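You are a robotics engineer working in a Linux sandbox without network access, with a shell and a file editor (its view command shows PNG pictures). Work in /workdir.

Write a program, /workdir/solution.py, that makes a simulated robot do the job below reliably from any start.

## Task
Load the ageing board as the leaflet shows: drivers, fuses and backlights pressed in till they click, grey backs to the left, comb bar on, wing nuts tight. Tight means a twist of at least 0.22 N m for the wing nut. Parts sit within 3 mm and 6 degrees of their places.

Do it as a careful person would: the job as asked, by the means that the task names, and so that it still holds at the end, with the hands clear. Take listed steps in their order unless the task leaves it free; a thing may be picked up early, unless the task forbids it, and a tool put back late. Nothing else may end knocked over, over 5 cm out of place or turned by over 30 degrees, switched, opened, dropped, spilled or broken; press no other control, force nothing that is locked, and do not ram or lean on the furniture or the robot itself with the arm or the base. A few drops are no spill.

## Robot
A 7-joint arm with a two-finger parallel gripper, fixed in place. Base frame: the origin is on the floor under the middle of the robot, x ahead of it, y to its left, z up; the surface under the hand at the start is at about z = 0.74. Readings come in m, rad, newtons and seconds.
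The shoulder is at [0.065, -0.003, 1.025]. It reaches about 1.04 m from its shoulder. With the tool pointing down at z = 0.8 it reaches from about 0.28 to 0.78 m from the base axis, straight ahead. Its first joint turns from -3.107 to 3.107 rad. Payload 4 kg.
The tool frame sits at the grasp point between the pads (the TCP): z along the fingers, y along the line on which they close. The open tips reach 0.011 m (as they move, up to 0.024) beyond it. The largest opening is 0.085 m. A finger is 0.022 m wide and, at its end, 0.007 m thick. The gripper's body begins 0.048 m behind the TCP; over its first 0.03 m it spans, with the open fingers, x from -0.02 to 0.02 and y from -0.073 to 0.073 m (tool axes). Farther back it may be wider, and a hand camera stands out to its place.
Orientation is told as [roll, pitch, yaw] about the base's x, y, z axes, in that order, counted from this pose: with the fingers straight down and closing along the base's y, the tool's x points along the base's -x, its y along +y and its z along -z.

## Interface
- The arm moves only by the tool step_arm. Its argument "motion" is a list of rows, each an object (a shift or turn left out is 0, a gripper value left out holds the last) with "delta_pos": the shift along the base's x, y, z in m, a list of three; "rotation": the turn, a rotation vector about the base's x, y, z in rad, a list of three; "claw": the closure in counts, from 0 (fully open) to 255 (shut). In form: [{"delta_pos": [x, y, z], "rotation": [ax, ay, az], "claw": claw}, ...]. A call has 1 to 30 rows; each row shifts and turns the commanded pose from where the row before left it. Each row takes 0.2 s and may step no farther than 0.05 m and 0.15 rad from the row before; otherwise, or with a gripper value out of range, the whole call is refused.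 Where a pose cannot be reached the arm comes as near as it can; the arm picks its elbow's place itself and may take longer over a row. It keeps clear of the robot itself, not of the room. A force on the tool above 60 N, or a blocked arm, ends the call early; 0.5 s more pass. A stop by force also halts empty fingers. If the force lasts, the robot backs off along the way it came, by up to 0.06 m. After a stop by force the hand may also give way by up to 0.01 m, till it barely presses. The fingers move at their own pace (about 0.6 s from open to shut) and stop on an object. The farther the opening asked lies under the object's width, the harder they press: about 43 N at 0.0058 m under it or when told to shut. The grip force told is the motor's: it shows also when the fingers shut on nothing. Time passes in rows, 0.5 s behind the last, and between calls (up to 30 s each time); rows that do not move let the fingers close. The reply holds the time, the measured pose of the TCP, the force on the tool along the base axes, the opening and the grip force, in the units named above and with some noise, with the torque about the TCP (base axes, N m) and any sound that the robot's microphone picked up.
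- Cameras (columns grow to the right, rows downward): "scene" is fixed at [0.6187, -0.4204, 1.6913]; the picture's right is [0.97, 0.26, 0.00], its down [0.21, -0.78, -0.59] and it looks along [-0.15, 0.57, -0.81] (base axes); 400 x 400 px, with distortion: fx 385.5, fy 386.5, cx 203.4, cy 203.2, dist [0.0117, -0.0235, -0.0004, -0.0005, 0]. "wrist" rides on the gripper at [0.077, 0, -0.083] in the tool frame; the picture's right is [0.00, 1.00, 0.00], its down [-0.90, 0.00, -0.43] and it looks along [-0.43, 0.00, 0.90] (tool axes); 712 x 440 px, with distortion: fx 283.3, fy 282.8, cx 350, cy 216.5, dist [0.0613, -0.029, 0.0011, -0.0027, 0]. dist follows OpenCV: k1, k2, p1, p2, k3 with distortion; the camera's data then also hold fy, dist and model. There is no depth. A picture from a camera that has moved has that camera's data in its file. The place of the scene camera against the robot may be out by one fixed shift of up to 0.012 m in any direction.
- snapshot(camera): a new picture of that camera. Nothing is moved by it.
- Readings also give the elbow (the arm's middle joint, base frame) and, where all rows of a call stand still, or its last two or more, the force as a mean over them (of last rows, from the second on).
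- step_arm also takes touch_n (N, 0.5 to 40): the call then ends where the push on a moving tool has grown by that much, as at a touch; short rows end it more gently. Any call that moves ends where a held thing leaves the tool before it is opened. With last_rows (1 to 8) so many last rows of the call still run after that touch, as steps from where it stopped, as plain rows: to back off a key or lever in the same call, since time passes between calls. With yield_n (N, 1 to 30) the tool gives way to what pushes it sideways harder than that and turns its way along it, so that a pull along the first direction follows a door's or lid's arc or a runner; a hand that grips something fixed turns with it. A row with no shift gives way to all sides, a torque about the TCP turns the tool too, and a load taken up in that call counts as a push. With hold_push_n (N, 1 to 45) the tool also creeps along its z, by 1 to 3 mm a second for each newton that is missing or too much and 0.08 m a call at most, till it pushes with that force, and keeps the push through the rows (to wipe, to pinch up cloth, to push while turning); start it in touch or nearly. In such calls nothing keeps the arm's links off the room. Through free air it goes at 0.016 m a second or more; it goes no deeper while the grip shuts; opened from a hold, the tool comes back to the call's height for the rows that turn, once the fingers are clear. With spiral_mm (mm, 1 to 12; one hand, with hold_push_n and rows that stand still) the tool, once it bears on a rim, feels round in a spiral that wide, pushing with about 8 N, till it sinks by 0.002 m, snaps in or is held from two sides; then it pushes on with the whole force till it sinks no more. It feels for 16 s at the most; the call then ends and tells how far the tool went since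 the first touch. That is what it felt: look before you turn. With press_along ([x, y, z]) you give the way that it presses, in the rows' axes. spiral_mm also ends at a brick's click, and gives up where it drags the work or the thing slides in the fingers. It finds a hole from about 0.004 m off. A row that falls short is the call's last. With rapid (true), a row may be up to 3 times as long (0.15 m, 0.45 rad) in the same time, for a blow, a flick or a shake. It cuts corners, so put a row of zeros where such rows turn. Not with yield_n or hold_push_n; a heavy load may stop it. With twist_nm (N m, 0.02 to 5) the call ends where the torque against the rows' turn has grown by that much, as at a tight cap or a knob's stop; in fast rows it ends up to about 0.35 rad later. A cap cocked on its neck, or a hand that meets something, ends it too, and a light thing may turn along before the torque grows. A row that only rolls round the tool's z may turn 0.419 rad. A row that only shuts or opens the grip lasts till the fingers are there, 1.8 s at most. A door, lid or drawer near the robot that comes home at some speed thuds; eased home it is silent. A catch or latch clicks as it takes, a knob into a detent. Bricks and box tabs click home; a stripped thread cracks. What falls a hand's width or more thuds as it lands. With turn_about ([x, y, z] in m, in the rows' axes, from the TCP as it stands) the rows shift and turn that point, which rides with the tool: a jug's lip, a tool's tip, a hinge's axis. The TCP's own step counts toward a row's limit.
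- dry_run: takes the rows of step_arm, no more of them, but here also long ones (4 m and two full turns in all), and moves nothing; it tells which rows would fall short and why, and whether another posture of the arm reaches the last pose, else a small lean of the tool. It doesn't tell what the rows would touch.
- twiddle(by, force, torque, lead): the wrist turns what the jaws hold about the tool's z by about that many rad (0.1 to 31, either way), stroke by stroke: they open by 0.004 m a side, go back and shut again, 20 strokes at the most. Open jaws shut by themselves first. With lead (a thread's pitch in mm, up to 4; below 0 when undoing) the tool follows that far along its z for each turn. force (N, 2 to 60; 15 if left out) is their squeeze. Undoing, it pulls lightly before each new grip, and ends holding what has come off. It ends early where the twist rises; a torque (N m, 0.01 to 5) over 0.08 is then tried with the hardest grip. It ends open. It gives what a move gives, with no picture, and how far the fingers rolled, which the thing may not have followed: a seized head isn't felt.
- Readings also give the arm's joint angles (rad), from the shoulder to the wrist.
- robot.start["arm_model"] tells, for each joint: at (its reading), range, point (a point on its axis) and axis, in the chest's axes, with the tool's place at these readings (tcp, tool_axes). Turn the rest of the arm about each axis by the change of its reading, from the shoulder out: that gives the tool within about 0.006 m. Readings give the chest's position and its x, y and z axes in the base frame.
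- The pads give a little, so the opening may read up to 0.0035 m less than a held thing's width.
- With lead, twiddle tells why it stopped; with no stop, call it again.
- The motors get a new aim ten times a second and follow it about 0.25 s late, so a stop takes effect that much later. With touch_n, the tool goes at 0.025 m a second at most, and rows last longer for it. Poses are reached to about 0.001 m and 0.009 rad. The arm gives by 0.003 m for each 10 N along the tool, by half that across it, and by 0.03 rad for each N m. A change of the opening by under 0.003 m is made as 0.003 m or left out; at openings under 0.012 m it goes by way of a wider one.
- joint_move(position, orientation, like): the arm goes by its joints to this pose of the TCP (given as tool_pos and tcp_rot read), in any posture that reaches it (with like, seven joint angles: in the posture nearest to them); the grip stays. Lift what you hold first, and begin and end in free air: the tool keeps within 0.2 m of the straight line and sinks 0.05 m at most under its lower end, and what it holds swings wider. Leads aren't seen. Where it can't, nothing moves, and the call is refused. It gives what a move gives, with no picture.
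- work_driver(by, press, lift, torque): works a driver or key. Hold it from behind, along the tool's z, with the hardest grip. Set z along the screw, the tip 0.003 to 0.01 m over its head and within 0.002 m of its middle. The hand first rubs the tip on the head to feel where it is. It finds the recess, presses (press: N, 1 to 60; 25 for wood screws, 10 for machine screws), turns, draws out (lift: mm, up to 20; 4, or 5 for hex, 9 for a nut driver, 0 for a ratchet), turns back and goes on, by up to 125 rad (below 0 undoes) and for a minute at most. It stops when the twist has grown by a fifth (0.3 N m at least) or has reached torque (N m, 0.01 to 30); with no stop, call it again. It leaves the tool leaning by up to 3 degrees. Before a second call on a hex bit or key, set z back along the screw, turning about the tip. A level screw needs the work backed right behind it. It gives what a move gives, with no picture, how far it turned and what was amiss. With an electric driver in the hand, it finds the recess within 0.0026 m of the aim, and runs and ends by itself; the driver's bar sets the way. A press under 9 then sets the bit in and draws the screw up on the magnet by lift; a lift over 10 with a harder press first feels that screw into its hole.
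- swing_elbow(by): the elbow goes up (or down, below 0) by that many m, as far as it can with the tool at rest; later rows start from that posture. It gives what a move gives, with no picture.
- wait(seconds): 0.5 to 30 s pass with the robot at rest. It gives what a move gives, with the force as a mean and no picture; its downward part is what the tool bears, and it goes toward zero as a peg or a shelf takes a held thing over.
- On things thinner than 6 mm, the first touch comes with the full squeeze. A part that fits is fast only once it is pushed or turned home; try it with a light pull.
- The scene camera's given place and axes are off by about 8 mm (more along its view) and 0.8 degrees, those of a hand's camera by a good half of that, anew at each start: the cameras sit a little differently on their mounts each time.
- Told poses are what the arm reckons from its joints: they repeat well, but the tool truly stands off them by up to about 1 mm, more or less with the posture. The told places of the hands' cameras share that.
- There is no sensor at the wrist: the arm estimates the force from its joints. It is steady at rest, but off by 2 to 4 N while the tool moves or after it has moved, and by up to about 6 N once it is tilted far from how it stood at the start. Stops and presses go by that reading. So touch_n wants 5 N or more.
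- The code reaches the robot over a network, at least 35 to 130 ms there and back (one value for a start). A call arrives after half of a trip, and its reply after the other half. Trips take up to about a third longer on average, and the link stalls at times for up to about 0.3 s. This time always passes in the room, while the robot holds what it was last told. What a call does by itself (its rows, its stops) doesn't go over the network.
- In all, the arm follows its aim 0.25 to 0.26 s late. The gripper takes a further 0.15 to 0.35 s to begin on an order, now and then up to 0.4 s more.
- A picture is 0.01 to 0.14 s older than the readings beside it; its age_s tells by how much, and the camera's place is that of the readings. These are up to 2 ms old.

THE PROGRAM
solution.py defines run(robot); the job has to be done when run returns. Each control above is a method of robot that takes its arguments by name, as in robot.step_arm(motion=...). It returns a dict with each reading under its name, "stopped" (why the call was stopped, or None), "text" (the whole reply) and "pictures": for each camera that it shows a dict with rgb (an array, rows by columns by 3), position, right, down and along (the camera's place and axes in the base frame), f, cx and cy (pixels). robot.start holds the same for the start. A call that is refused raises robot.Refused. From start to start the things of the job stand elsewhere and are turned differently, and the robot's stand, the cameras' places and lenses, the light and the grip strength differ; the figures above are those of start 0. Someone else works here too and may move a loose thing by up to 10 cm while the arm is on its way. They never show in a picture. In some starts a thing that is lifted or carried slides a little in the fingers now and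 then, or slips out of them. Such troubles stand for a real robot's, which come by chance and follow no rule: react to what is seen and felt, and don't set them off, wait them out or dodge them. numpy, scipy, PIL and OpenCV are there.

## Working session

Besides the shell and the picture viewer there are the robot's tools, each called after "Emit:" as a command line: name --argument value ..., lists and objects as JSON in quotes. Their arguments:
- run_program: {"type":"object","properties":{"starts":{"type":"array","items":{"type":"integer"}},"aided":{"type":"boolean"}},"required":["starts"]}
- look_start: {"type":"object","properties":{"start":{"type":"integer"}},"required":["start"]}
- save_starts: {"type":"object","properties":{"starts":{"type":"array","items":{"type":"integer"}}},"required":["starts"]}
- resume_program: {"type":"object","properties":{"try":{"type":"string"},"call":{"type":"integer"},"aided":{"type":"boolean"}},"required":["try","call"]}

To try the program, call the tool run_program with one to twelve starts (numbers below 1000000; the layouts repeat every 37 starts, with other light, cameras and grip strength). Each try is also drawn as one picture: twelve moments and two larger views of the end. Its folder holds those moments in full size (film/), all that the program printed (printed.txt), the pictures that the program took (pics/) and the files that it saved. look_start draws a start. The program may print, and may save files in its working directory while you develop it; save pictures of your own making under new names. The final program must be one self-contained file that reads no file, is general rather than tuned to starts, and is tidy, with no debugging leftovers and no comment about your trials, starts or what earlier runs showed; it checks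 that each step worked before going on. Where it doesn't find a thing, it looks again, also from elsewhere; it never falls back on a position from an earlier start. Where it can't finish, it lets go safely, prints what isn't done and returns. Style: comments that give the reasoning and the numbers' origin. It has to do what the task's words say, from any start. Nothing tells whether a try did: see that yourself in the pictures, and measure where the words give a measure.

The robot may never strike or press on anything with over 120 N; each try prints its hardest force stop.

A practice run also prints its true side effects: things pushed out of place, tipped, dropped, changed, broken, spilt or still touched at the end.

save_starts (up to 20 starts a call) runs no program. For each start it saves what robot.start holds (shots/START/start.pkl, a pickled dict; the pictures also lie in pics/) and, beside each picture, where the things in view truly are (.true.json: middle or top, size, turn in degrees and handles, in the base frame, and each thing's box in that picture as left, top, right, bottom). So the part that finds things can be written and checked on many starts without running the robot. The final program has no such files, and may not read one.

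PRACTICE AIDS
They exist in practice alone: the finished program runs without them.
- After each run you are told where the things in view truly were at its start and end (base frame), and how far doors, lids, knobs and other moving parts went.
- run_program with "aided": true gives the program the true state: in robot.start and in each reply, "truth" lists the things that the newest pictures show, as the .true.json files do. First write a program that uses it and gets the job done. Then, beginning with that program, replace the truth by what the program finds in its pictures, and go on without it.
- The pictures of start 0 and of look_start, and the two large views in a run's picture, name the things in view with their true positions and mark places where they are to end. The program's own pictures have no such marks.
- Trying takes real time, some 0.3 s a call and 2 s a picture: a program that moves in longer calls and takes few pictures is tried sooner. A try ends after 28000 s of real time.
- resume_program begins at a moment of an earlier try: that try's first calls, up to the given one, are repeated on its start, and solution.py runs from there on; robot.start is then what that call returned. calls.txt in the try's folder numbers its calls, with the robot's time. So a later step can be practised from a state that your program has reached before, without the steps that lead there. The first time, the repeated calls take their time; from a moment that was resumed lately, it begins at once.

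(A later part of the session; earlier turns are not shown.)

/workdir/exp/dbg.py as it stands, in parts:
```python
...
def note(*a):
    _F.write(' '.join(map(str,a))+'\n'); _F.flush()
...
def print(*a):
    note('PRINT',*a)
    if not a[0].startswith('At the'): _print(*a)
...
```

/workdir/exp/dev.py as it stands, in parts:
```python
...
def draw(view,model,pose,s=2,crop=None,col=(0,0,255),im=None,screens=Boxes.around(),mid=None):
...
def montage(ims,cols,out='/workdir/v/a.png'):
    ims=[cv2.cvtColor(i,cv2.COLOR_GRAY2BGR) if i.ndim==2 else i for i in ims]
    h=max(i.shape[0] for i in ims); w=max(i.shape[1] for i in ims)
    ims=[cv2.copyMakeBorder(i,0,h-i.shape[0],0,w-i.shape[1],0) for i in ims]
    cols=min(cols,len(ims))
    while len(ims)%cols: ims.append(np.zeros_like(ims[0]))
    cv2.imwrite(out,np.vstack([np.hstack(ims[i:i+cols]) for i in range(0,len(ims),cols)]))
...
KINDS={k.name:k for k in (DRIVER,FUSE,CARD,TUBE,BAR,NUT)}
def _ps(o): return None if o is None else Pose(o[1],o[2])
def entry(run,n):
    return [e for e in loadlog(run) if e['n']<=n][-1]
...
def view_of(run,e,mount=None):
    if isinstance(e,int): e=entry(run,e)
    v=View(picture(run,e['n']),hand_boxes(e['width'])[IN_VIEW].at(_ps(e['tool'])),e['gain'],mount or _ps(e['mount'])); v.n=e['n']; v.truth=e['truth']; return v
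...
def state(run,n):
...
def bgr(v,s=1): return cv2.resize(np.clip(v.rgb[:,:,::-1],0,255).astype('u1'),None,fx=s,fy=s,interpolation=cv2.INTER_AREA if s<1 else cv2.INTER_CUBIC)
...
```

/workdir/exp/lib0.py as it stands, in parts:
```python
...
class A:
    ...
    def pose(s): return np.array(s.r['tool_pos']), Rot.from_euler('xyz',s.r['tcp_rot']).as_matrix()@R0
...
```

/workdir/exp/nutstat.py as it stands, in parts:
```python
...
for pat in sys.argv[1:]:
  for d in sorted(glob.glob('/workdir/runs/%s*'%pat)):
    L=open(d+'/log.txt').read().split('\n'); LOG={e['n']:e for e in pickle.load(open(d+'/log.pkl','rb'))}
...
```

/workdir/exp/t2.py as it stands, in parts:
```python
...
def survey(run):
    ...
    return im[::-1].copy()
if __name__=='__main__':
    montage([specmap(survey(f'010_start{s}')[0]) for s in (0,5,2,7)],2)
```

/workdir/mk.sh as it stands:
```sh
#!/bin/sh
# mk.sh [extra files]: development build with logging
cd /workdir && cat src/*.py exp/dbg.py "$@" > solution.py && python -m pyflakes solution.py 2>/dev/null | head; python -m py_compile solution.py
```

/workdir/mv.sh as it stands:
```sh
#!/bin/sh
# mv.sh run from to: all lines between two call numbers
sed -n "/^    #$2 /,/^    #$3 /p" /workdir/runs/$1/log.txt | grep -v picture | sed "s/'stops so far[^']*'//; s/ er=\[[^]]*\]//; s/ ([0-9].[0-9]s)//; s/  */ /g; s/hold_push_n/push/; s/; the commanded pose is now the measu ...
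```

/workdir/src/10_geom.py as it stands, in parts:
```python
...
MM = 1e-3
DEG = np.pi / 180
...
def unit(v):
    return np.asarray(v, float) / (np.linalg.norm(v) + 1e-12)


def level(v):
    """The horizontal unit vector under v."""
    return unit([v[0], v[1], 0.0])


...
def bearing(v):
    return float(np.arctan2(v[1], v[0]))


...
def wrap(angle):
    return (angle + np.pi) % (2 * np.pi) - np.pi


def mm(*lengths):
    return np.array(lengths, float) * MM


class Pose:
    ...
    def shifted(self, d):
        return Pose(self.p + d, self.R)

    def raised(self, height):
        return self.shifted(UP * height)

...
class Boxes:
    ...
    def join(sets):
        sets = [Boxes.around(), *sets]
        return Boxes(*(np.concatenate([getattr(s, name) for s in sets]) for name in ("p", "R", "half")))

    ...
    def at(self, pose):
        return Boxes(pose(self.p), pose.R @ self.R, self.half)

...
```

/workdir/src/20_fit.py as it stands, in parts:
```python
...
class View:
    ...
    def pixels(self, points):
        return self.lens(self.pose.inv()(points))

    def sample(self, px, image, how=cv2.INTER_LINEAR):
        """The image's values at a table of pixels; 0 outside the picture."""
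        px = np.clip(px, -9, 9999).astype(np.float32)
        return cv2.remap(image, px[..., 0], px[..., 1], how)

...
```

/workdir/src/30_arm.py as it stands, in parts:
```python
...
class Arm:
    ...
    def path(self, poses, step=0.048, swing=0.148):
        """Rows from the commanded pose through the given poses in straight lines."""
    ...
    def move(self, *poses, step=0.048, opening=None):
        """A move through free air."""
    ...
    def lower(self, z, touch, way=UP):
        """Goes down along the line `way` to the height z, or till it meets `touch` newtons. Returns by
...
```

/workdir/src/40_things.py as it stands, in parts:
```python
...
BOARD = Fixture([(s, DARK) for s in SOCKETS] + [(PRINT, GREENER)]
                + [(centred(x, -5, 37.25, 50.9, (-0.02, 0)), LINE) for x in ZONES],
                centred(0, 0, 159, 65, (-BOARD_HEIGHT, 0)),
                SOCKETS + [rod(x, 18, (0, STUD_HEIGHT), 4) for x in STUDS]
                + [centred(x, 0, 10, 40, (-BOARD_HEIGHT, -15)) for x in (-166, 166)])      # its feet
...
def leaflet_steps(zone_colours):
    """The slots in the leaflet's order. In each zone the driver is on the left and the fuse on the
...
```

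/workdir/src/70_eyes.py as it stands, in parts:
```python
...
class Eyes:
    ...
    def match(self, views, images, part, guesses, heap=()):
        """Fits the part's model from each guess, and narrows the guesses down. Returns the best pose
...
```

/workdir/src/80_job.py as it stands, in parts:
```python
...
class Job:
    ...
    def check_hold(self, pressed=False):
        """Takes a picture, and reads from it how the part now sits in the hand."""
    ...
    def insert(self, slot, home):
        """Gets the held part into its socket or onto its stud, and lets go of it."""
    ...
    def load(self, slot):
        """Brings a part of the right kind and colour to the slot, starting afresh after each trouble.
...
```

```bash
cd /workdir && cat src/20_fit.py
```

```text
# ---------------------------------------------------------------- pictures and model fitting

class View:
    """One picture, freed of lens distortion, with its camera and the hand's boxes at that time."""

    def __init__(self, picture, hand, gain, mount):
        self.f = np.array([picture["f"], picture.get("fy", picture["f"])], float)
        self.c = np.array([picture["cx"], picture["cy"]], float)
        rgb = np.asarray(picture["rgb"], np.float32)[:, :, :3] * np.float32(gain)
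        self.shape = rgb.shape[:2]
        K = np.array([[self.f[0], 0, self.c[0]], [0, self.f[1], self.c[1]], [0, 0, 1]])
        maps = cv2.initUndistortRectifyMap(K, np.array(picture.get("dist", np.zeros(5)), float), None, K,
                                           self.shape[::-1], cv2.CV_32FC1)
        self.rgb = cv2.GaussianBlur(cv2.remap(rgb, *maps, cv2.INTER_CUBIC, borderMode=cv2.BORDER_REPLICATE),
                                    (0, 0), 0.6)
        self.filled = cv2.remap(np.ones(self.shape, np.uint8), *maps, cv2.INTER_NEAREST)
        axes = np.column_stack([picture["right"], picture["down"], picture["along"]])
        self.told = Pose(picture["position"], Rotation.from_matrix(axes).as_matrix())
        self.pose, self.hand = self.told @ mount, hand

    def lens(self, points):
        """Pixels of points in the camera's frame."""
        return points[..., :2] / np.maximum(points[..., 2:], 1e-3) * self.f + self.c

    def pixels(self, points):
        return self.lens(self.pose.inv()(points))

    def sample(self, px, image, how=cv2.INTER_LINEAR):
        """The image's values at a table of pixels; 0 outside the picture."""
        px = np.clip(px, -9, 9999).astype(np.float32)
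        return cv2.remap(image, px[..., 0], px[..., 1], how)

    def sees(self, px):
        return self.sample(px[None], self.filled, cv2.INTER_NEAREST)[0] > 0

    def paint(self, image, solids, value, rim=0):
        """Fills the outline of each convex solid with `value`, and 2 px either side of it with `rim`."""
        for corners in solids:
            seen = self.pose.inv()(corners)
            front, back = seen[seen[:, 2] > 0.01], seen[seen[:, 2] <= 0.01]
            if len(front):
                cuts = [a + (b - a) * (a[2] - 0.01) / (a[2] - b[2]) for a in front for b in back]
                hull = cv2.convexHull(np.rint(self.lens(np.vstack([front, *cuts]))).astype(np.int32))
                cv2.fillConvexPoly(image, hull, value)
                cv2.polylines(image, [hull], True, rim, 4)


# What tells a solid from its surroundings: weights on red, green and blue whose sum is higher
# inside. ANY takes whatever change of colour is the strongest, LINE a thin bright line.
DARK, GREENER, REDDER = np.array([[-0.25, -0.5, -0.25], [-0.5, 1, -0.5], [1, -1, 0]])
PALER, LINE, ANY = np.array([[0.6, 0.2, 0.2], [0.4, 0.3, 0.3], [0, 0, 0]])


class Model:
    """The edges of a thing, made from convex solids given as (corners, contrast)."""

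    def __init__(self, solids):
        edges, self.planes = [], []
        for corners, contrast in solids:
            hull = ConvexHull(corners)
            normals = hull.equations[:, :3]
            # Shrunk a little, so that a solid does not hide its own edges.
            self.planes.append(np.unique(hull.equations.round(6), axis=0) + [0, 0, 0, 0.15 * MM])
            for face, k in np.ndindex(*hull.neighbors.shape):
                other = hull.neighbors[face, k]
                if face < other and normals[face] @ normals[other] < 0.999:
                    a, b = corners[np.delete(hull.simplices[face], k)]
                    if (b - a) @ np.cross(normals[face], normals[other]) < 0:
                        a, b = b, a         # anticlockwise round the first face
                    edges.append((a, b - a, normals[face], normals[other], contrast))
        self.start, self.run, self.first, self.second, self.contrast = map(np.array, zip(*edges))
        # Sharp edges between two faces in view show too, but with no known sign.
        self.crease = ((self.first * self.second).sum(1) < 0.3) & ~self.contrast.any(1)

    def outline(self, view, pose, screens, spacing):
        """Points on the edges that the view shows, with their directions and contrasts; and how many
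        there would be with nothing else in the way."""
        eye = pose.inv()(view.pose.p)
        first, second = (((eye - self.start) * normals).sum(1) > 0 for normals in (self.first, self.second))
        shown = np.nonzero((first != second) | (first & self.crease))[0]
        sight = self.start[shown] + self.run[shown] / 2 - eye
        lengths = np.linalg.norm(np.cross(self.run[shown], sight), axis=1) / (sight ** 2).sum(1) * view.f[0]
        ends = np.cumsum(lengths)
        at = np.arange(spacing / 2, lengths.sum(), spacing)
        k = np.searchsorted(ends, at)
        share, edge = 1 - (ends[k] - at) / lengths[k], shown[k]
        points = self.start[edge] + share[:, None] * self.run[edge]
        # Blur rounds a corner, so the last 1.5 px of a long edge are left out.
        keep = (np.minimum(share, 1 - share) * lengths[k] > 1.5) | (lengths[k] < 8)
        keep &= ~blocked(eye, points, self.planes)
        count = keep.sum()
        keep &= ~blocked(view.pose.p, pose(points), (view.hand + screens).planes())
        run = self.run[edge] * np.where(first[edge], 1, -1)[:, None]
        return points[keep], run[keep], self.contrast[edge[keep]], count


def blocked(eye, points, solids):
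    """Which points are hidden from the eye by convex solids, each given by its planes."""
    if not solids:
        return np.zeros(len(points), bool)
    planes, starts = np.vstack(solids), np.cumsum([0] + [len(s) for s in solids[:-1]])
    rate = (points - eye) @ planes[:, :3].T + 1e-12
    cut = -(planes[:, :3] @ eye + planes[:, 3]) / rate
    enters = np.maximum.reduceat(np.where(rate < 0, cut, -np.inf), starts, axis=1)
    leaves = np.minimum.reduceat(np.where(rate > 0, cut, np.inf), starts, axis=1)
    return ((enters < leaves) & (enters > 0) & (enters < 1)).any(1)


def find_edges(view, model, pose, screens, reach, spacing):
    """Looks up to `reach` px across the model's outline for the edge that belongs there.

    Returns the outline points where one was found, with their normals and the edges' pixels,
    and the numbers of outline points that are in view and that are hidden.
    """
    points, run, weights, count = model.outline(view, pose, screens, spacing)
    px = view.pixels(pose(points))
    along = view.pixels(pose(points + 1e-3 * run)) - px
    along /= np.linalg.norm(along, axis=1, keepdims=True) + 1e-12
    normal = np.column_stack([-along[:, 1], along[:, 0]])
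    ok = view.sees(px + (reach + 2) * normal) & view.sees(px - (reach + 2) * normal) if len(px) else []
    points, weights, px, along, normal = (a[ok] for a in (points, weights, px, along, normal))
    if not len(px):
        return (points, normal, px), (0, count)
    steps = np.arange(-reach - 2, reach + 2.01, 0.5)
    across = px[:, None] + steps[None, :, None] * normal[:, None]
    colour = np.mean([view.sample(across + s * along[:, None], view.rgb) for s in (-1, 0, 1)], axis=0)
    drop = (colour[:, 2:-6] + colour[:, 3:-5] - colour[:, 5:-3] - colour[:, 6:-2]) / 3
    ridge = colour[:, 4:-4] - (colour[:, 1:-7] + colour[:, 7:-1]) / 2
    score = np.einsum("nsc,nc->ns", np.where((weights == LINE).all(1)[:, None, None], ridge, drop), weights)
    score = np.where(weights.any(1)[:, None], score, np.linalg.norm(drop, axis=2) / np.sqrt(2))
    steps = steps[4:-4]
    peak = np.zeros_like(score)
    peak[:, 1:-1] = score[:, 1:-1] * ((score[:, 1:-1] >= score[:, :-2]) & (score[:, 1:-1] > score[:, 2:]))
    # Of several edges the nearer one wins, unless the other is much the stronger.
    best = np.clip(np.argmax(np.sqrt(np.maximum(peak, 0)) * (1 - 0.5 * (steps / reach) ** 2), axis=1),
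                   1, len(steps) - 2)
    n = np.arange(len(px))
    before, top, after = score[n, best - 1], score[n, best], score[n, best + 1]
    offset = steps[best] + 0.25 * np.clip((before - after) / np.minimum(before - 2 * top + after, -1e-6), -1, 1)
    ok = peak[n, best] > 4      # grey levels per px; the grain stays under 3
    return (points[ok], normal[ok], (px + offset[:, None] * normal)[ok]), (len(px), count - len(px))


def fit(views, model, place, sigma, reaches, screens=Boxes.around(), spacing=3.0, tolerance=1.0, wary=False):
    """Fits the numbers x of place(x, k), the model's pose for view k, to the pictures' edges.

    sigma is how far each number is expected to lie from 0; `screens` may hide the model.
    Returns x and the share of the visible outline that ends within `tolerance` px of an edge.
    If `wary`, hidden outline counts too, as half found, so that a pose gains nothing by hiding.
    """
    sigma = np.asarray(sigma, float)
    x, share = np.zeros(len(sigma)), 0.0
    for reach in reaches:
        found = [find_edges(v, model, place(x, k), screens, reach, spacing) for k, v in enumerate(views)]

        def misses(x):
            return np.concatenate([((views[k].pixels(place(x, k)(points)) - edge) * normal).sum(1)
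                                   for k, ((points, normal, edge), _) in enumerate(found)])

        miss = misses(x)
        if len(miss) < 8:
            return x, 0.0
        slope = np.column_stack([(misses(x + d) - miss) / 0.01 for d in np.diag(sigma * 0.01)])
        step = np.zeros(len(x))
        for scale in np.geomspace(reach / 2, max(reach / 8, 0.4), 6):
            # Cauchy weights drop edges that belong to something else. Neighbouring points
            # share their errors, so each counts as if good to 1 px only.
            weight = 1 / (1 + ((miss + slope @ step) / scale) ** 2)
            step = -np.linalg.solve(slope.T @ (slope * weight[:, None]) + np.eye(len(x)),
                                    slope.T @ (miss * weight) + x / sigma)
        x = x + step * sigma
        shown, hidden = np.sum([counts for _, counts in found], axis=0) * [1, wary]
        share = ((np.abs(miss + slope @ step) < tolerance).sum() + hidden / 2) / (shown + hidden)
    return x, share


def fit_pose(views, model, guess, shift, swing, reaches, pivot=np.zeros(3), axes=np.eye(3), **options):
    """Fits a model's pose. It is expected within `shift` (mm) of the guess along the given axes,
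    and within `swing` (degrees) about them, turning on the model's point `pivot`."""
    about = guess(pivot)

    def place(x, _=None):
        return guess.turned(axes @ x[3:], about).shifted(axes @ x[:3])

    x, share = fit(views, model, place, np.concatenate([mm(*shift), np.multiply(swing, DEG)]), reaches, **options)
    return place(x), share
```

```bash
cd /workdir && cat > exp/t47.py <<'EOF'
# t47.py run n...: in-hand pictures, raw and with the held part (after in_hand) and board overlay
exec(open('/workdir/exp/dev.py').read())
run=sys.argv[1]; ims=[]; ims2=[]
for n in map(int,sys.argv[2:]):
    e=entry(run,n); v=view_of(run,e); kind=KINDS[e['held'][0]]; j=state(run,n)
    P=_ps(e['tool'])@_ps(e['held'][1]); s=4
    im=bgr(v,s); raw=im.copy()
    draw(v,BOARD.model,j.bench.board,s=s,im=im,col=(0,255,255),screens=kind.boxes.at(P))
    c=(v.pixels(P(kind.middle*0.7))*s).astype(int)
    draw(v,kind.model,P,s=s,im=im)
    cr=lambda a:a[max(0,c[1]-220):c[1]+220,max(0,c[0]-150):c[0]+150]
    ims.append(cr(raw)); ims2.append(cr(im))
montage(ims+ims2,len(ims))
EOF
python exp/t47.py 034_start126 372 395 407 421
```

```text
Traceback (most recent call last):
  File "/workdir/exp/t47.py", line 5, in <module>
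    e=entry(run,n); v=view_of(run,e); kind=KINDS[e['held'][0]]; j=state(run,n)
                                                 ~~~~~~~~~^^^
TypeError: 'NoneType' object is not subscriptable
```

View /workdir/v/a.png

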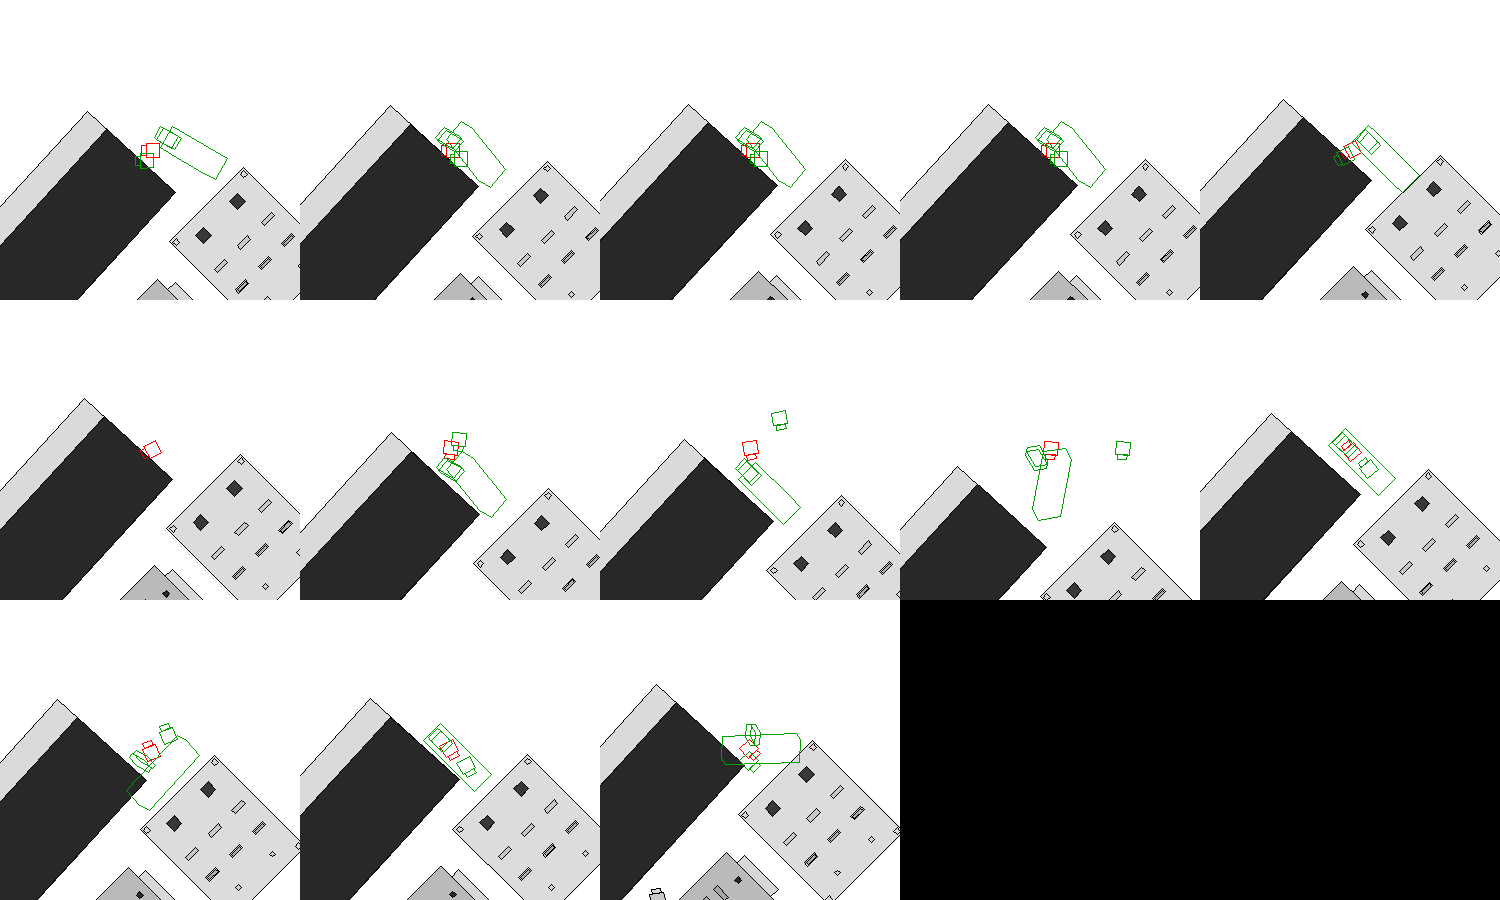

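```bash
cd /workdir && grep in_hand runs/034_start126/log.txt | sed -n 12,24p | cut -c1-110; python exp/t47.py 034_start126 395 407 421 && echo ok
```

```text
  in_hand #374 foot d(tool)=[ 0.1  0.4 -0.2] rot [ 0.1  0.2 -0.1] share 1.00/1.00  (0.0s)
  in_hand #395 foot d(tool)=[-0.1  0.5 -0.1] rot [ 0.2  0.  -0.1] share 0.88/0.90  (0.0s)
  in_hand #407 foot d(tool)=[0.5 0.1 0.5] rot [ 0.  -0.1 -0.1] share 0.93/0.99  (0.1s)
  in_hand #421 foot d(tool)=[ 0.2 -0.   0. ] rot [ 0.   0.1 -0.1] share 0.93/0.99  (0.2s)
  in_hand #435 foot d(tool)=[ 0.4 -0.1 -0.1] rot [-0.   0.4 -0.1] share 0.92/0.93  (0.0s)
  in_hand #461 foot d(tool)=[ 0.5 -0.  -0.3] rot [0.2 0.5 0. ] share 0.97/0.97  (0.0s)
  in_hand #478 foot d(tool)=[ 0.3  0.4 -0.2] rot [ 0.1  0.4 -0.1] share 0.99/0.99  (0.0s)
  in_hand #498 foot d(tool)=[ 0.1 -0.   0.1] rot [ 0.1 -0.  -0.1] share 0.96/1.00  (0.1s)
  in_hand #552 foot d(tool)=[ 0.3  0.7 -0.6] rot [-0.1  0.4  0.1] share 1.00/1.00  (0.0s)
  in_hand #578 foot d(tool)=[1.2 0.4 1. ] rot [-0.1  0.5 -0.1] share 0.95/0.95  (0.1s)
  in_hand #594 foot d(tool)=[ 0.3  0.3 -0.1] rot [ 0.1  0.3 -0.1] share 1.00/1.00  (0.0s)
  in_hand #615 foot d(tool)=[-0.   0.6 -0.2] rot [ 0.   0.2 -0.1] share 1.00/1.00  (0.0s)
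  in_hand #637 foot d(tool)=[ 0.3  0.2 -0. ] rot [ 0.1  0.2 -0.1] share 1.00/1.00  (0.0s)
ok
```

View /workdir/v/a.png

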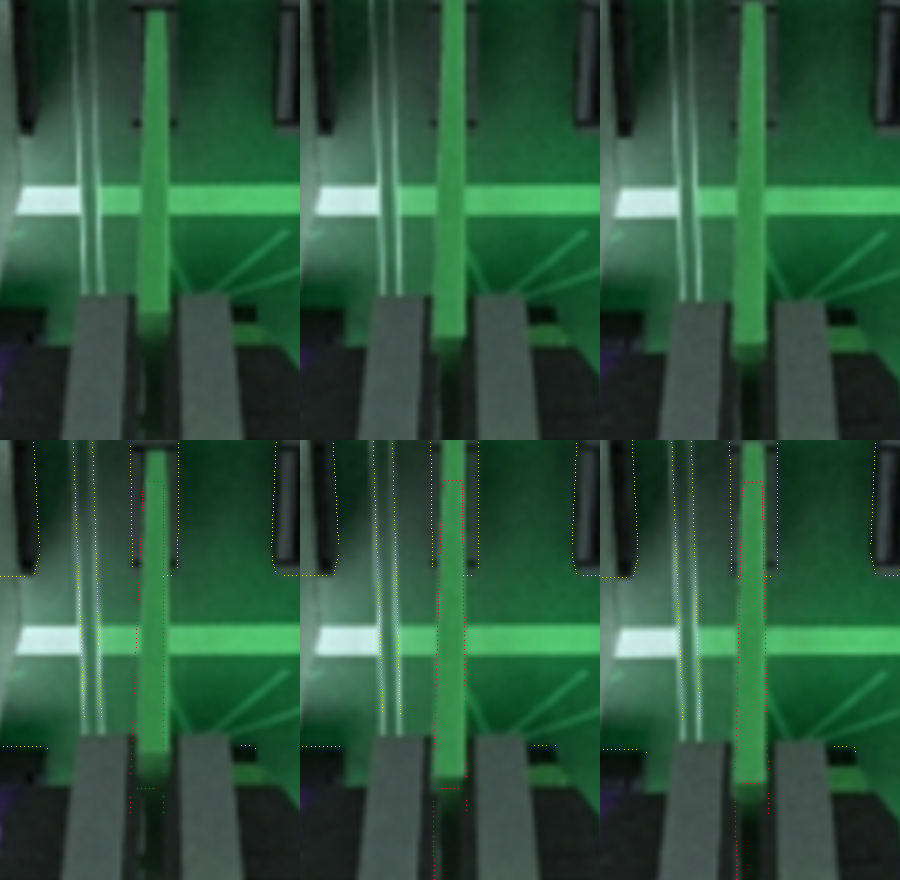

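```bash
cd /workdir && ./mv.sh 034_start126 450 520 150 | grep -v "^ push"
```

```text
 #450 8 t=820 p=[362.6 511.8 885.4] e=[-0.3 -0. 0.2] F=[0.52 0.21 1.46] w=14.0 
 #451 4 t=821 p=[363. 511.9 875.1] e=[ 0.1 0.1 -0.1] F=[0.9 0.23 0.98] w=14.0 
 refit #452 backlight share 0.99 moved [0.5 0.4 0. ] rot [ 0.1 0.1 -0. ] 
 #453 4 t=823 p=[363.9 512.4 865.2] e=[ 0.3 0.3 -0. ] F=[-0.37 0.29 0.11] w=14.0 
 #454 7{'touch_n': 12} t=825 p=[363.4 512.4 839.8] e=[-0.2 0.2 -0.4] F=[-1.2 0.8 -0.7] w=14.0 
 #455 2 t=826 p=[363.6 512.1 839.8] e=[-0. -0.1 -0.4] F=[-1.4 0.76 -0.7 ] w=2.7 
 #456 6 t=828 p=[363.4 511.8 875.3] e=[-0.3 -0.3 0.1] F=[-1.56 -0.16 -0.42] w=2.7 
 #457 13 t=831 p=[356.8 547.6 935.1] e=[ 0.1 0.3 -0.4] F=[-0.92 0.03 -0.32] w=2.7 
 #458 12 t=834 p=[364.8 577.5 945. ] e=[-0.1 0.1 -0.8] F=[-0.05 0.01 -0.12] w=2.7 
 #459 13 t=837 p=[289.5 622. 875.5] e=[ 0.3 0.2 -0.6] F=[ 0.14 0.44 -1.77] w=2.7 
 #460 swing q=[ 1.13 0.8 -0.31 1.34 0.61 0.78 2.22]
 #in
 in_hand #461 foot d(tool)=[ 0.5 -0. -0.3] rot [0.2 0.5 0. ] share 0.97/0.97 
 #462 4 t=840 p=[289. 621.3 867.7] e=[-0.2 -0.2 -0.3] F=[ 0.53 1.41 -0.62] w=2.7 
 #463 10{'touch_n': 7} t=843 p=[289. 621.6 836.6] e=[-0.1 0.2 7.6] F=[-1.4 1. -0.4] w=2.7 ['touch']
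 sink True d=[-0.2 0.1 0.6]
 #464 2 t=844 p=[289.1 621.6 836.5] e=[-0. 0.2 -0.1] F=[-0.99 0.82 -0.77] w=14.0 
 #465 6 t=846 p=[289.3 621.6 871.8] e=[0.1 0.2 0.2] F=[ 0. 1.01 -2.27] w=14.0 
 plan backlight w=3/14 d=10.9 yaw -20 lean 0 roll 0 -> HOME yaw 11 lean 0 at [518. 342. 764.] tilt 0
 #466 12 t=849 p=[311.1 548. 871.5] e=[ 0.4 0.1 -0.5] F=[-0.82 -0.78 0.68] w=14.0 
 #467 12 t=852 p=[273.5 559.3 871.6] e=[ 0.1 0.3 -0.8] F=[-0.94 -0.01 -0.71] w=14.0 
 #468 12 t=855 p=[294.1 626.2 871.1] e=[ 0.5 -0. -1.7] F=[-1.05 -0.74 0.29] w=14.0 
 refit #469 backlight share 1.00 moved [ 0.1 -0.9 0. ] rot [0.4 0.4 0. ] 
 #470 4 t=856 p=[294.5 624.5 862.4] e=[ 0.2 -0.3 -0.4] F=[-0.75 -0.21 0.17] w=14.0 
 #471 7{'touch_n': 12} t=858 p=[294.1 625.4 836.8] e=[-0.1 0.5 -1. ] F=[-0.9 2. 0.2] w=14.0 
 #472 2 t=860 p=[294.1 624.9 837. ] e=[-0.1 0. -0.8] F=[-0.96 2.51 0.15] w=2.7 
 #473 6 t=861 p=[295.2 624.4 872.4] e=[ 0.8 -0.2 -0.4] F=[-0.37 0.8 0.31] w=2.7 
 #474 5 t=863 p=[294.8 623.9 942.4] e=[ 0.2 -0.7 -0.3] F=[-0.76 0.9 0.93] w=2.7 
 #475 10 t=866 p=[439.6 486.8 965.9] e=[ 0.6 0.1 -1.2] F=[-0.91 0.25 0.62] w=2.7 
 #476 9 t=868 p=[522.2 346. 960.5] e=[ 0.3 0.1 -0.3] F=[-0.32 0.2 -0.89] w=2.7 
 #477 6 t=870 p=[522.4 346.1 880.9] e=[0.5 0.2 0.1] F=[-1.54 1.63 -0.98] w=2.7 
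 #in
 in_hand #478 foot d(tool)=[ 0.3 0.4 -0.2] rot [ 0.1 0.4 -0.1] share 0.99/0.99 
 board_near #478 d=[-0.2 0.4 0.4]
 #479 4 t=871 p=[521.9 346.6 872.9] e=[ 0.3 -0.2 -0.1] F=[-1.76 1.06 -0.42] w=2.7 
 line_up tool home [521.6 346.8 857. ]
 #480 4{'touch_n': 8} t=873 p=[522.2 346.8 864.4] e=[0.5 0. 7.4] F=[-0.9 0.5 0.7] w=2.7 ['touch']
 #481 5{'push': 12, 'spiral_mm': 3} t=890 p=[520.3 347.1 863.5] e=[-1.4 0.3 -0.9] F=[-1.18 0.3 7.7 ] w=2.7 ['the tool went since the first touch: [-0.
 #482 5 t=891 p=[519.7 346.9 863.4] e=[0.9 0.8 9.1] F=[ 0.11 -0.34 15.47] w=2.7 
 #483 5 t=893 p=[519.2 347. 863.5] e=[ 2. 2. 15.] F=[ 0.21 -0.61 22.91] w=2.7 
 #484 5 t=894 p=[519.9 347.6 862.9] e=[ 4.2 3.6 19.9] F=[ 1.22 1.05 29.73] w=2.7 
 #485 7 t=896 p=[520.8 347.8 862.9] e=[1.6 1.5 7.2] F=[ 1.53 1.46 11.83] w=2.7 
 #486 5 t=898 p=[521.1 348.3 862.8] e=[0.7 1.1 2.5] F=[1.34 0.98 5.05] w=2.7 
 #487 4 t=899 p=[521.1 348.3 862.8] e=[0.3 0.9 1.1] F=[1.48 1.08 3.64] w=2.7 
 #488 5{'push': 12, 'spiral_mm': 3} t=916 p=[518.5 348.8 862.5] e=[-2.3 1.4 0.8] F=[0.34 0.55 7.49] w=2.7 ['the tool went since the first touch: [-0.0
 #489 6 t=918 p=[518.3 348.2 862.4] e=[ 2. 0.9 11.4] F=[ 2.47 0.51 20.23] w=3.1 
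 #490 5 t=919 p=[517.7 347.9 862.5] e=[ 3.2 1.8 18.3] F=[ 2.04 0.09 29.28] w=3.1 
 seat green backlight 1 False d=[-3.9 1.1 5.5]
 #491 7 t=921 p=[518.5 347.9 862.6] e=[ 0.6 -0.5 5.8] F=[ 2.67 0.97 11.74] w=3.1 
 #492 5 t=923 p=[519. 348.5 862.5] e=[-0.1 -0.7 1.3] F=[2.25 0.06 6.96] w=3.1 
 #493 4 t=924 p=[518.7 348.2 862.5] e=[-1. -1.4 -1. ] F=[ 2.28 -0.07 4.15] w=3.1 
 #494 5 t=926 p=[516.2 348.3 877.2] e=[-3.5 -1.3 -3.8] F=[-0.79 0.94 0.71] w=2.7 
 #495 4 t=927 p=[515.9 348. 887.3] e=[-0.3 -0.3 0.1] F=[-0.66 1.28 0.34] w=2.7 
 #496 4 t=928 p=[522.2 346.2 890.7] e=[ 0.4 -0.3 0.1] F=[-0.59 0.82 0.63] w=2.7 
 #497 4 t=930 p=[521.8 346.1 880.6] e=[-0. -0.4 0. ] F=[-0.21 1.81 0.06] w=2.7 
 #in
 in_hand #498 foot d(tool)=[ 0.1 -0. 0.1] rot [ 0.1 -0. -0.1] share 0.96/1.00 
 board_near #498 d=[-0.4 0.2 0.3]
 #499 4 t=931 p=[521.5 347. 873.1] e=[0.2 0.4 0.1] F=[ 0.47 1.04 -0.22] w=2.7 
 line_up tool home [521.3 346.6 857. ]
 #500 5{'touch_n': 8} t=933 p=[521.5 347. 862.3] e=[0.2 0.3 5.3] F=[0.3 1.2 0.6] w=2.7 ['touch']
 #501 6 t=935 p=[521. 346.3 862.3] e=[2.1 1.2 8.9] F=[ 0.81 2.37 12.21] w=2.7 
 #502 5 t=937 p=[520.8 346.1 862.3] e=[ 3.9 2.3 16.2] F=[ 0.85 2.09 21.99] w=2.7 
 #503 5 t=938 p=[521.2 347.1 861.7] e=[ 5.9 4.4 21.6] F=[ 2.23 3.16 29.45] w=2.7 
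 #504 7 t=940 p=[521.8 347.6 861.8] e=[3.1 2.6 9. ] F=[ 2.57 3.23 11.85] w=2.7 
 #505 5 t=942 p=[522. 347.5 861.8] e=[2.1 1.7 4.5] F=[2.91 3.73 4.91] w=2.7 
 #506 4 t=943 p=[521.9 347.2 861.8] e=[1.6 1.2 3.2] F=[1.83 3.29 3.21] w=2.7 
 #507 5{'push': 12, 'spiral_mm': 3} t=960 p=[520. 347.4 861.6] e=[-0.3 1.4 3. ] F=[0.23 1.31 8.03] w=2.7 ['the tool went since the first touch: [-0.00
 #508 6 t=962 p=[519.3 347.3 861.6] e=[ 1.4 1.3 11.5] F=[ 2.02 0.14 20.03] w=2.7 
 #509 5 t=963 p=[518.7 347.4 861.4] e=[ 2.7 2.7 18.2] F=[ 2.12 0.14 29.46] w=2.7 
 seat green backlight 1 True d=[-2.6 0.8 4.4]
 #510 7 t=965 p=[519.7 347.6 861.5] e=[0.3 0.6 5.7] F=[ 2.2 0.64 11.78] w=2.7 
 #511 5 t=967 p=[519.8 347.8 861.4] e=[-0.9 -0. 1.1] F=[2.45 0.16 6.08] w=2.7 
 #512 4 t=968 p=[519.3 347.8 861.5] e=[-1.9 -0.4 -0.7] F=[1.92 0.62 3.62] w=2.7 
 #513 2 t=969 p=[518.4 347.3 859.3] e=[-2.8 -0.9 -2.9] F=[0.81 0.08 1.45] w=14.0 
 #514 6 t=971 p=[517.6 347.6 895. ] e=[-3.3 -0.8 -2.2] F=[-0.69 0.82 1.65] w=14.0 
 #515 4 t=972 p=[519. 342.5 891.3] e=[ 0.6 0.1 -0.2] F=[-0.63 1.13 1.12] w=0.0 
 #516 7{'touch_n': 7} t=974 p=[518.8 342.6 864.8] e=[ 0.3 0.2 -0.7] F=[-0.2 0.7 0.4] w=0.0 
 touch -8.7
 #517 6 t=976 p=[516.7 341.3 856.5] e=[0.6 0.5 0.1] F=[-0.35 -0.1 0.36] w=0.0 
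 #518 6 t=978 p=[516.4 341. 891.7] e=[0.3 0.2 0.3] F=[ 0.17 0.5 -0.55] w=0.0 
 !! Job.secure: Trouble('the green backlight 1 is not all the way down')
PRINT At the green backlight 1: the green backlight 1 is not all the way down.
 #519 6 t=980 p=[516.1 340.8 926.8] e=[-0.1 0. 0.3] F=[-0.04 -0.22 0.01] w=0.0 
 recovered likely [518.5 342.3 764.2] [45. -0. -0.1]
 examine for green backlight at [518. 342. 807.]
 #520 11 t=982 p=[460.2 426.3 908.2] e=[-0. 0.6 0.9] F=[-0.63 0.74 -0.9 ] w=85.0 
```

```bash
cd /workdir && cat > exp/ins.py <<'EOF'
# ins.py kindword runs: each insertion attempt: picture, first touch height, outcome
import sys,re,glob
def attempts(word,pats):
  for pat in pats:
    for d in sorted(glob.glob('/workdir/runs/%s*'%pat)):
        t=open(d+'/log.txt').read()
        for sec in t.split('\n== ')[1:]:
            L=sec.split('\n')
            if word not in L[0]: continue
            w=None; k=0
            for l in L:
                if m:=re.match(r'  plan .* w=(\d+)/.*HOME yaw \S+ lean (\S+)',l): w=int(m[1]); lean=int(m[2]); k=0
                if m:=re.match(r'  in_hand #(\d+) foot d\(tool\)=\[(.*?)\] rot \[(.*?)\]',l): n=int(m[1]); dd=[float(x) for x in m[2].split()]
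                if m:=re.match(r'  line_up tool home \[(.*?)\]',l): z=float(m[1].split()[2]); first=None; sp=0; F=None; on=True
                if (m:=re.match(r"    #\d+ \d+\{'touch_n': 8\}.* p=\[(.*?)\]",l)): first=float(m[1].split()[2])-z
                if 'spiral_mm' in l and w: sp=locals().get('sp',0)+1
                if (m:=re.match(r'  push (\d+).*CLICK',l)) and not locals().get('F'): F=int(m[1])
                if m:=re.match(r'  seat .* (True|False) d=\[(.*?)\]',l):
                    yield dict(run=d.split('/')[-1],n=n,w=w,lean=lean,k=k,first=first,sp=sp,F=F,ok=m[1]=='True',d=[float(x) for x in m[2].split()],dd=dd); k+=1
if __name__=='__main__':
    A=list(attempts(sys.argv[1],sys.argv[2:])); print(len(A))
    import numpy as np
    print(np.histogram([a['first'] for a in A if a['first'] is not None],np.arange(-2,16))[0])
    for a in A:
        if a['sp'] or not a['ok'] or abs(a['d'][2])>2 or max(map(abs,a['dd']))>2: print(a['run'].replace('_start','s'),a['n'],'w',a['w'],'l',a['lean'],'k',a['k'],'first %.1f'%(a['first'] or 0),'sp',a['sp'],'F',a['F'],a['ok'],a['d'],a['dd'])
EOF
python exp/ins.py backlight '03[2-4]'
```

```text
151
[ 0  2  1  0  0  8 27 62 43  2  1  0  3  1  0  1  0]
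032s120 368 w 3 l 0 k 0 first 10.7 sp 1 F 20 True [1.2, -2.6, 4.4] [-0.1, -0.0, -0.3]
032s120 469 w 3 l 0 k 0 first 10.3 sp 1 F 20 True [-1.0, -0.5, 5.0] [0.5, 0.2, 0.5]
032s132 477 w 3 l 0 k 0 first 8.4 sp 1 F 20 True [0.1, -0.7, 2.8] [1.6, -0.0, 0.7]
032s132 562 w 3 l 0 k 0 first 5.8 sp 0 F 20 True [-1.2, -0.4, 2.5] [0.1, 0.0, 0.1]
034s123 625 w 38 l 4 k 0 first 5.4 sp 0 F 28 True [-1.4, -0.7, -0.3] [-0.1, -0.5, 2.6]
034s126 395 w 3 l 0 k 0 first 13.9 sp 1 F None False [-4.8, -3.0, 11.1] [-0.1, 0.5, -0.1]
034s126 407 w 3 l 0 k 1 first 11.1 sp 1 F None False [-4.4, -0.9, 10.3] [0.5, 0.1, 0.5]
034s126 421 w 3 l 0 k 2 first 10.8 sp 1 F None False [-4.9, -1.0, 9.2] [0.2, -0.0, 0.0]
034s126 478 w 3 l 0 k 0 first 7.4 sp 2 F None False [-3.9, 1.1, 5.5] [0.3, 0.4, -0.2]
034s126 498 w 3 l 0 k 1 first 5.3 sp 1 F None True [-2.6, 0.8, 4.4] [0.1, -0.0, 0.1]
034s131 490 w 3 l 0 k 0 first 0.0 sp 0 F None False [-0.7, -0.8, -5.2] [0.2, 0.3, 9.0]
034s131 497 w 3 l 0 k 1 first -0.7 sp 0 F None False [-1.0, -0.9, -5.7] [-0.0, -0.1, -0.0]
034s131 504 w 3 l 0 k 2 first -0.4 sp 0 F 28 True [-1.6, -1.2, -8.4] [-0.2, -0.6, -0.1]
034s131 625 w 3 l 0 k 0 first 6.9 sp 0 F 20 True [-1.3, -0.6, 2.7] [1.4, -0.3, 3.2]
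```

```bash
cd /workdir && cat > exp/t48.py <<'EOF'
exec(open('/workdir/exp/dev.py').read())
sys.path.insert(0,'/workdir/exp'); from ins import attempts
ims=[]
for a in attempts('backlight',sys.argv[1:]):
    if a['w']!=3: continue
    run,n=a['run'],a['n']; e=entry(run,n); v=view_of(run,e); P=_ps(e['tool'])@_ps(e['held'][1])
    s=np.sign(P.x@(v.pose.p-P.p)); lo,hi=v.pixels(P(mm((19*s,0,8),(19*s,0,85))))
    d=unit(hi-lo); L=np.linalg.norm(hi-lo); nn=np.array([-d[1],d[0]])
    t=np.arange(-22,110,0.5); px=lo+t[:,None,None]*d+np.arange(-10,10,0.5)[None,:,None]*nn
    im=np.clip(v.sample(px,v.rgb),0,255).astype('u1')[:,:,::-1].copy()
    for q in (0,L):
        k=int((q+22)*2)
        if k<len(im): im[k,:6]=im[k,-6:]=(0,0,255)
    cv2.putText(im,run[-3:],(2,240),0,0.4,(0,255,255),1); cv2.putText(im,str(n),(2,250),0,0.4,(0,255,255),1); cv2.putText(im,'%.1f'%a['first'],(2,261),0,0.4,(255,255,255),1)
    ims.append(im)
montage(ims,30)
EOF
python exp/t48.py 034 && echo ok
```

```text
ok
```

View /workdir/v/a.png

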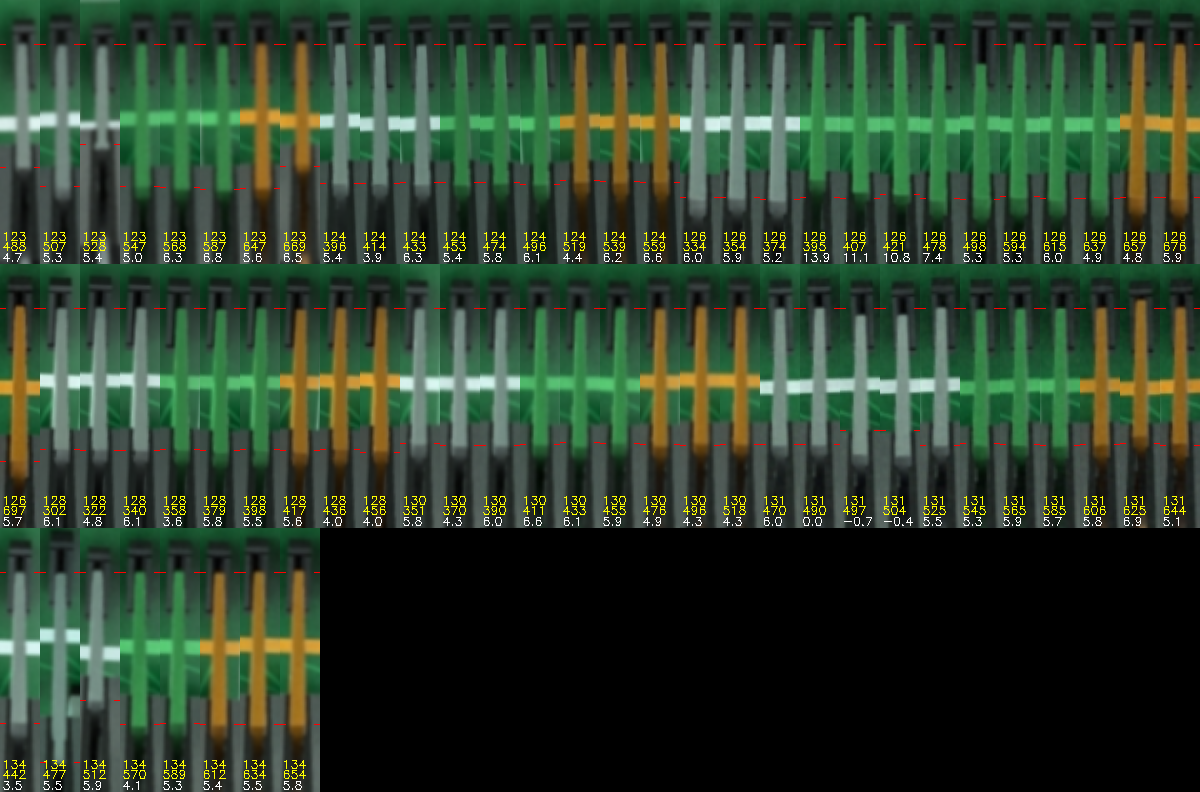

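```bash
cd /workdir && python exp/ins.py driver '03[2-4]'; python exp/ins.py fuse '03[2-4]'; python exp/ins.py 'wing nut' '03[2-4]' | head -30
cat > exp/e_peck.py <<'EOF'
# experiment: tolerance window of the sockets, by pecking
_plug=Job.plug
def _peck(self,tool,slot):
    arm=self.arm; part=tool@self.held; up=slot.depth+3*MM
    for name,axis,offs in (('x',level(part.x),np.arange(-3,3.1,0.5)),('y',level(part.y),np.arange(-2.5,2.6,0.5))):
        out=[]
        for o in offs:
            arm.move(tool.raised(up).shifted(axis*o*MM))
            arm.lower(tool.p[2]+slot.depth-2.2*MM,6)
            out.append('%.1f:%.1f'%((arm.pose(self.held.p)-part.p)@axis*1e3,(arm.pose.p[2]-tool.p[2])*1e3))
            arm.move(arm.aim.raised(tool.p[2]+up-arm.aim.p[2]))
        note('PECK',slot.name,name,'ax %.0f'%(wrap(bearing(axis)-bearing(self.bench.board.x))/DEG),' '.join(out))
    arm.move(tool.raised(up)); self.check_hold()
    return _plug(self,tool,slot)
Job.plug=_peck
def _work(self):
    self.eyes.survey(); slots=leaflet_steps(self.bench.zone_colours); self.undone=[s.name for s in slots]
    for k in (3,4,6,9,11,13): self.load(slots[k])
    self.undone=[]
Job.work=_work
EOF
./mk.sh exp/e_peck.py
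```

```text
52
[ 0  2  8 38  1  0  0  0  2  1  0  0  0  0  0  0  0]
032s118 219 w 24 l -30 k 0 first 6.9 sp 1 F 35 True [-2.4, -2.2, -1.4] [-1.1, 0.4, 1.9]
032s120 149 w 14 l -40 k 0 first 1.2 sp 0 F 28 True [-1.1, 1.1, -0.3] [0.2, 0.1, 3.1]
032s127 222 w 24 l -30 k 0 first 6.9 sp 1 F 35 True [-2.6, -1.8, -1.2] [-1.3, 0.9, 2.3]
032s132 250 w 14 l -40 k 0 first 7.1 sp 1 F 35 True [-2.3, 1.7, -1.2] [-1.3, 0.3, 2.3]
034s123 248 w 14 l 55 k 0 first -0.8 sp 0 F 28 True [-0.8, -0.2, -2.5] [-0.1, -0.5, -0.3]
48
[ 0  0  0  0  0  1  5 18 16  8  0  0  0  0  0  0  0]
032s114 274 w 5 l -5 k 0 first 6.3 sp 1 F 35 True [-0.2, 0.2, -0.1] [-0.3, -0.2, -0.1]
032s114 296 w 5 l 0 k 0 first 6.5 sp 1 F 35 True [0.9, -0.7, 0.3] [0.2, -0.1, 0.1]
032s118 317 w 5 l 0 k 0 first 7.1 sp 1 F 28 True [1.2, 0.1, 1.0] [-0.3, -0.6, -0.2]
032s121 300 w 5 l 0 k 0 first 7.4 sp 1 F 20 True [0.8, 0.6, 0.2] [-0.2, -0.2, -0.1]
032s127 302 w 5 l -5 k 0 first 5.7 sp 0 F 28 True [0.0, 0.2, 2.3] [-0.5, -0.0, -0.4]
032s132 392 w 5 l 0 k 0 first 7.7 sp 2 F None True [-1.7, 0.3, -1.7] [-0.3, -0.1, -0.2]
032s132 415 w 5 l 0 k 0 first 7.0 sp 1 F 28 True [-0.2, -1.5, -0.9] [-0.3, -0.0, -0.2]
033s125 361 w 5 l 0 k 0 first 7.8 sp 1 F 28 True [-0.1, 0.1, -0.3] [-0.3, 0.1, -0.2]
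033s129 304 w 5 l -5 k 0 first 6.7 sp 1 F 28 True [0.5, 0.2, 0.3] [-0.3, -0.3, -0.1]
033s129 347 w 5 l 10 k 0 first 7.0 sp 1 F 28 True [1.1, 0.5, 1.3] [0.4, -0.4, 0.3]
034s123 361 w 5 l 0 k 0 first 6.4 sp 1 F 28 True [-0.5, -0.5, 1.3] [-0.4, -0.2, -0.3]
034s123 383 w 5 l 10 k 0 first 7.5 sp 1 F 35 True [-0.3, -0.7, -0.1] [-0.0, 0.0, 0.0]
034s124 333 w 5 l -5 k 0 first 6.4 sp 1 F 28 True [0.1, -0.2, 1.0] [-0.4, 0.5, -0.2]
034s131 339 w 5 l -5 k 0 first 7.3 sp 2 F 25 True [-1.1, -3.0, 2.2] [0.2, -0.1, 0.1]
034s134 377 w 5 l -5 k 0 first 6.3 sp 1 F 35 True [-0.2, -0.7, -0.4] [-0.2, -0.1, -0.1]
034s134 421 w 5 l 0 k 0 first 6.2 sp 1 F 28 True [-0.3, 0.5, 0.4] [-0.3, -0.0, -0.2]
32
[ 0  0  0  0  0  0  0  0  0 27  4  1  0  0  0  0  0]
032s114 615 w 38 l 0 k 0 first 7.8 sp 0 F None True [0.2, -0.1, 7.0] [-0.0, 0.2, 0.1]
032s114 711 w 38 l 0 k 0 first 8.4 sp 0 F None True [-0.3, -0.7, 7.6] [-0.1, 0.1, 0.0]
032s118 679 w 38 l 0 k 0 first 7.6 sp 0 F None True [-0.3, 0.2, 7.0] [0.7, 0.2, 0.6]
032s118 837 w 38 l 0 k 0 first 7.0 sp 0 F None True [-0.8, -0.8, 6.2] [0.2, 0.3, 0.2]
032s120 600 w 38 l 0 k 0 first 7.6 sp 0 F None True [-3.6, 0.3, 6.6] [0.0, 0.2, 0.1]
032s120 965 w 38 l 0 k 0 first 7.7 sp 0 F None True [0.4, 0.2, 7.1] [0.1, 0.2, 0.1]
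032s121 653 w 38 l 0 k 0 first 7.5 sp 0 F None True [-0.8, -0.9, 7.0] [-0.2, 0.3, -0.1]
032s121 780 w 38 l 0 k 0 first 7.6 sp 0 F None True [-0.1, -0.2, 6.6] [0.1, 0.3, 0.1]
032s127 670 w 38 l 0 k 0 first 8.1 sp 0 F None True [-0.3, -0.8, 7.4] [-0.7, 1.3, -0.5]
032s127 786 w 38 l 0 k 0 first 7.4 sp 0 F None True [0.9, 0.9, 6.3] [0.0, 1.1, 0.1]
032s132 710 w 38 l 0 k 0 first 7.8 sp 0 F None True [-0.3, -0.6, 7.3] [-0.3, 0.2, -0.2]
032s132 845 w 38 l 0 k 0 first 7.6 sp 0 F None True [-0.1, -0.6, 7.0] [-0.2, 0.3, -0.2]
033s120 613 w 38 l 0 k 0 first 9.6 sp 1 F None True [-4.3, -6.9, 6.5] [-0.6, 0.0, -0.4]
033s120 761 w 38 l 0 k 0 first 7.5 sp 0 F None True [0.1, 0.1, 6.9] [-0.1, -0.1, -0.1]
033s125 662 w 38 l 0 k 0 first 7.4 sp 0 F None True [-0.4, -1.0, 6.7] [-0.3, -0.3, -0.2]
033s125 790 w 38 l 0 k 0 first 7.7 sp 0 F None True [0.0, -1.0, 7.0] [-0.0, 0.1, 0.0]
033s129 692 w 38 l 0 k 0 first 7.7 sp 0 F None True [0.0, 0.4, 7.0] [0.1, 0.2, 0.1]
033s129 974 w 38 l 0 k 0 first 8.0 sp 0 F None True [0.1, -0.7, 7.4] [-0.5, 0.0, -0.2]
034s123 782 w 38 l 0 k 0 first 7.5 sp 0 F None True [0.2, 0.7, 7.3] [-0.3, -0.4, -0.2]
034s123 901 w 38 l 0 k 0 first 8.0 sp 0 F None True [8.7, 11.9, 7.2] [0.2, -0.3, 0.2]
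034s124 695 w 38 l 0 k 0 first 7.4 sp 0 F None True [-0.4, -1.1, 7.3] [-0.1, -0.1, -0.1]
034s124 830 w 38 l 0 k 0 first 7.6 sp 0 F None True [0.1, 0.1, 6.9] [0.2, -0.3, 0.2]
034s126 847 w 38 l 0 k 0 first 7.7 sp 0 F None True [0.2, -0.4, 7.0] [-0.1, 0.6, -0.0]
034s126 1059 w 38 l 0 k 0 first 7.6 sp 0 F None True [-0.9, -1.4, 6.8] [-0.4, 0.4, -0.2]
034s128 564 w 38 l 0 k 0 first 7.2 sp 0 F None True [0.4, -0.3, 6.4] [-0.1, -0.1, -0.1]
034s128 689 w 38 l 0 k 0 first 7.5 sp 0 F None True [0.9, 0.9, 6.8] [-0.3, -0.3, -0.2]
034s130 648 w 38 l 0 k 0 first 7.6 sp 0 F None True [-0.1, 0.1, 7.1] [0.0, -0.1, 0.1]
034s130 764 w 38 l 0 k 0 first 7.5 sp 0 F None True [1.0, 0.7, 6.8] [0.2, 0.2, 0.2]
```

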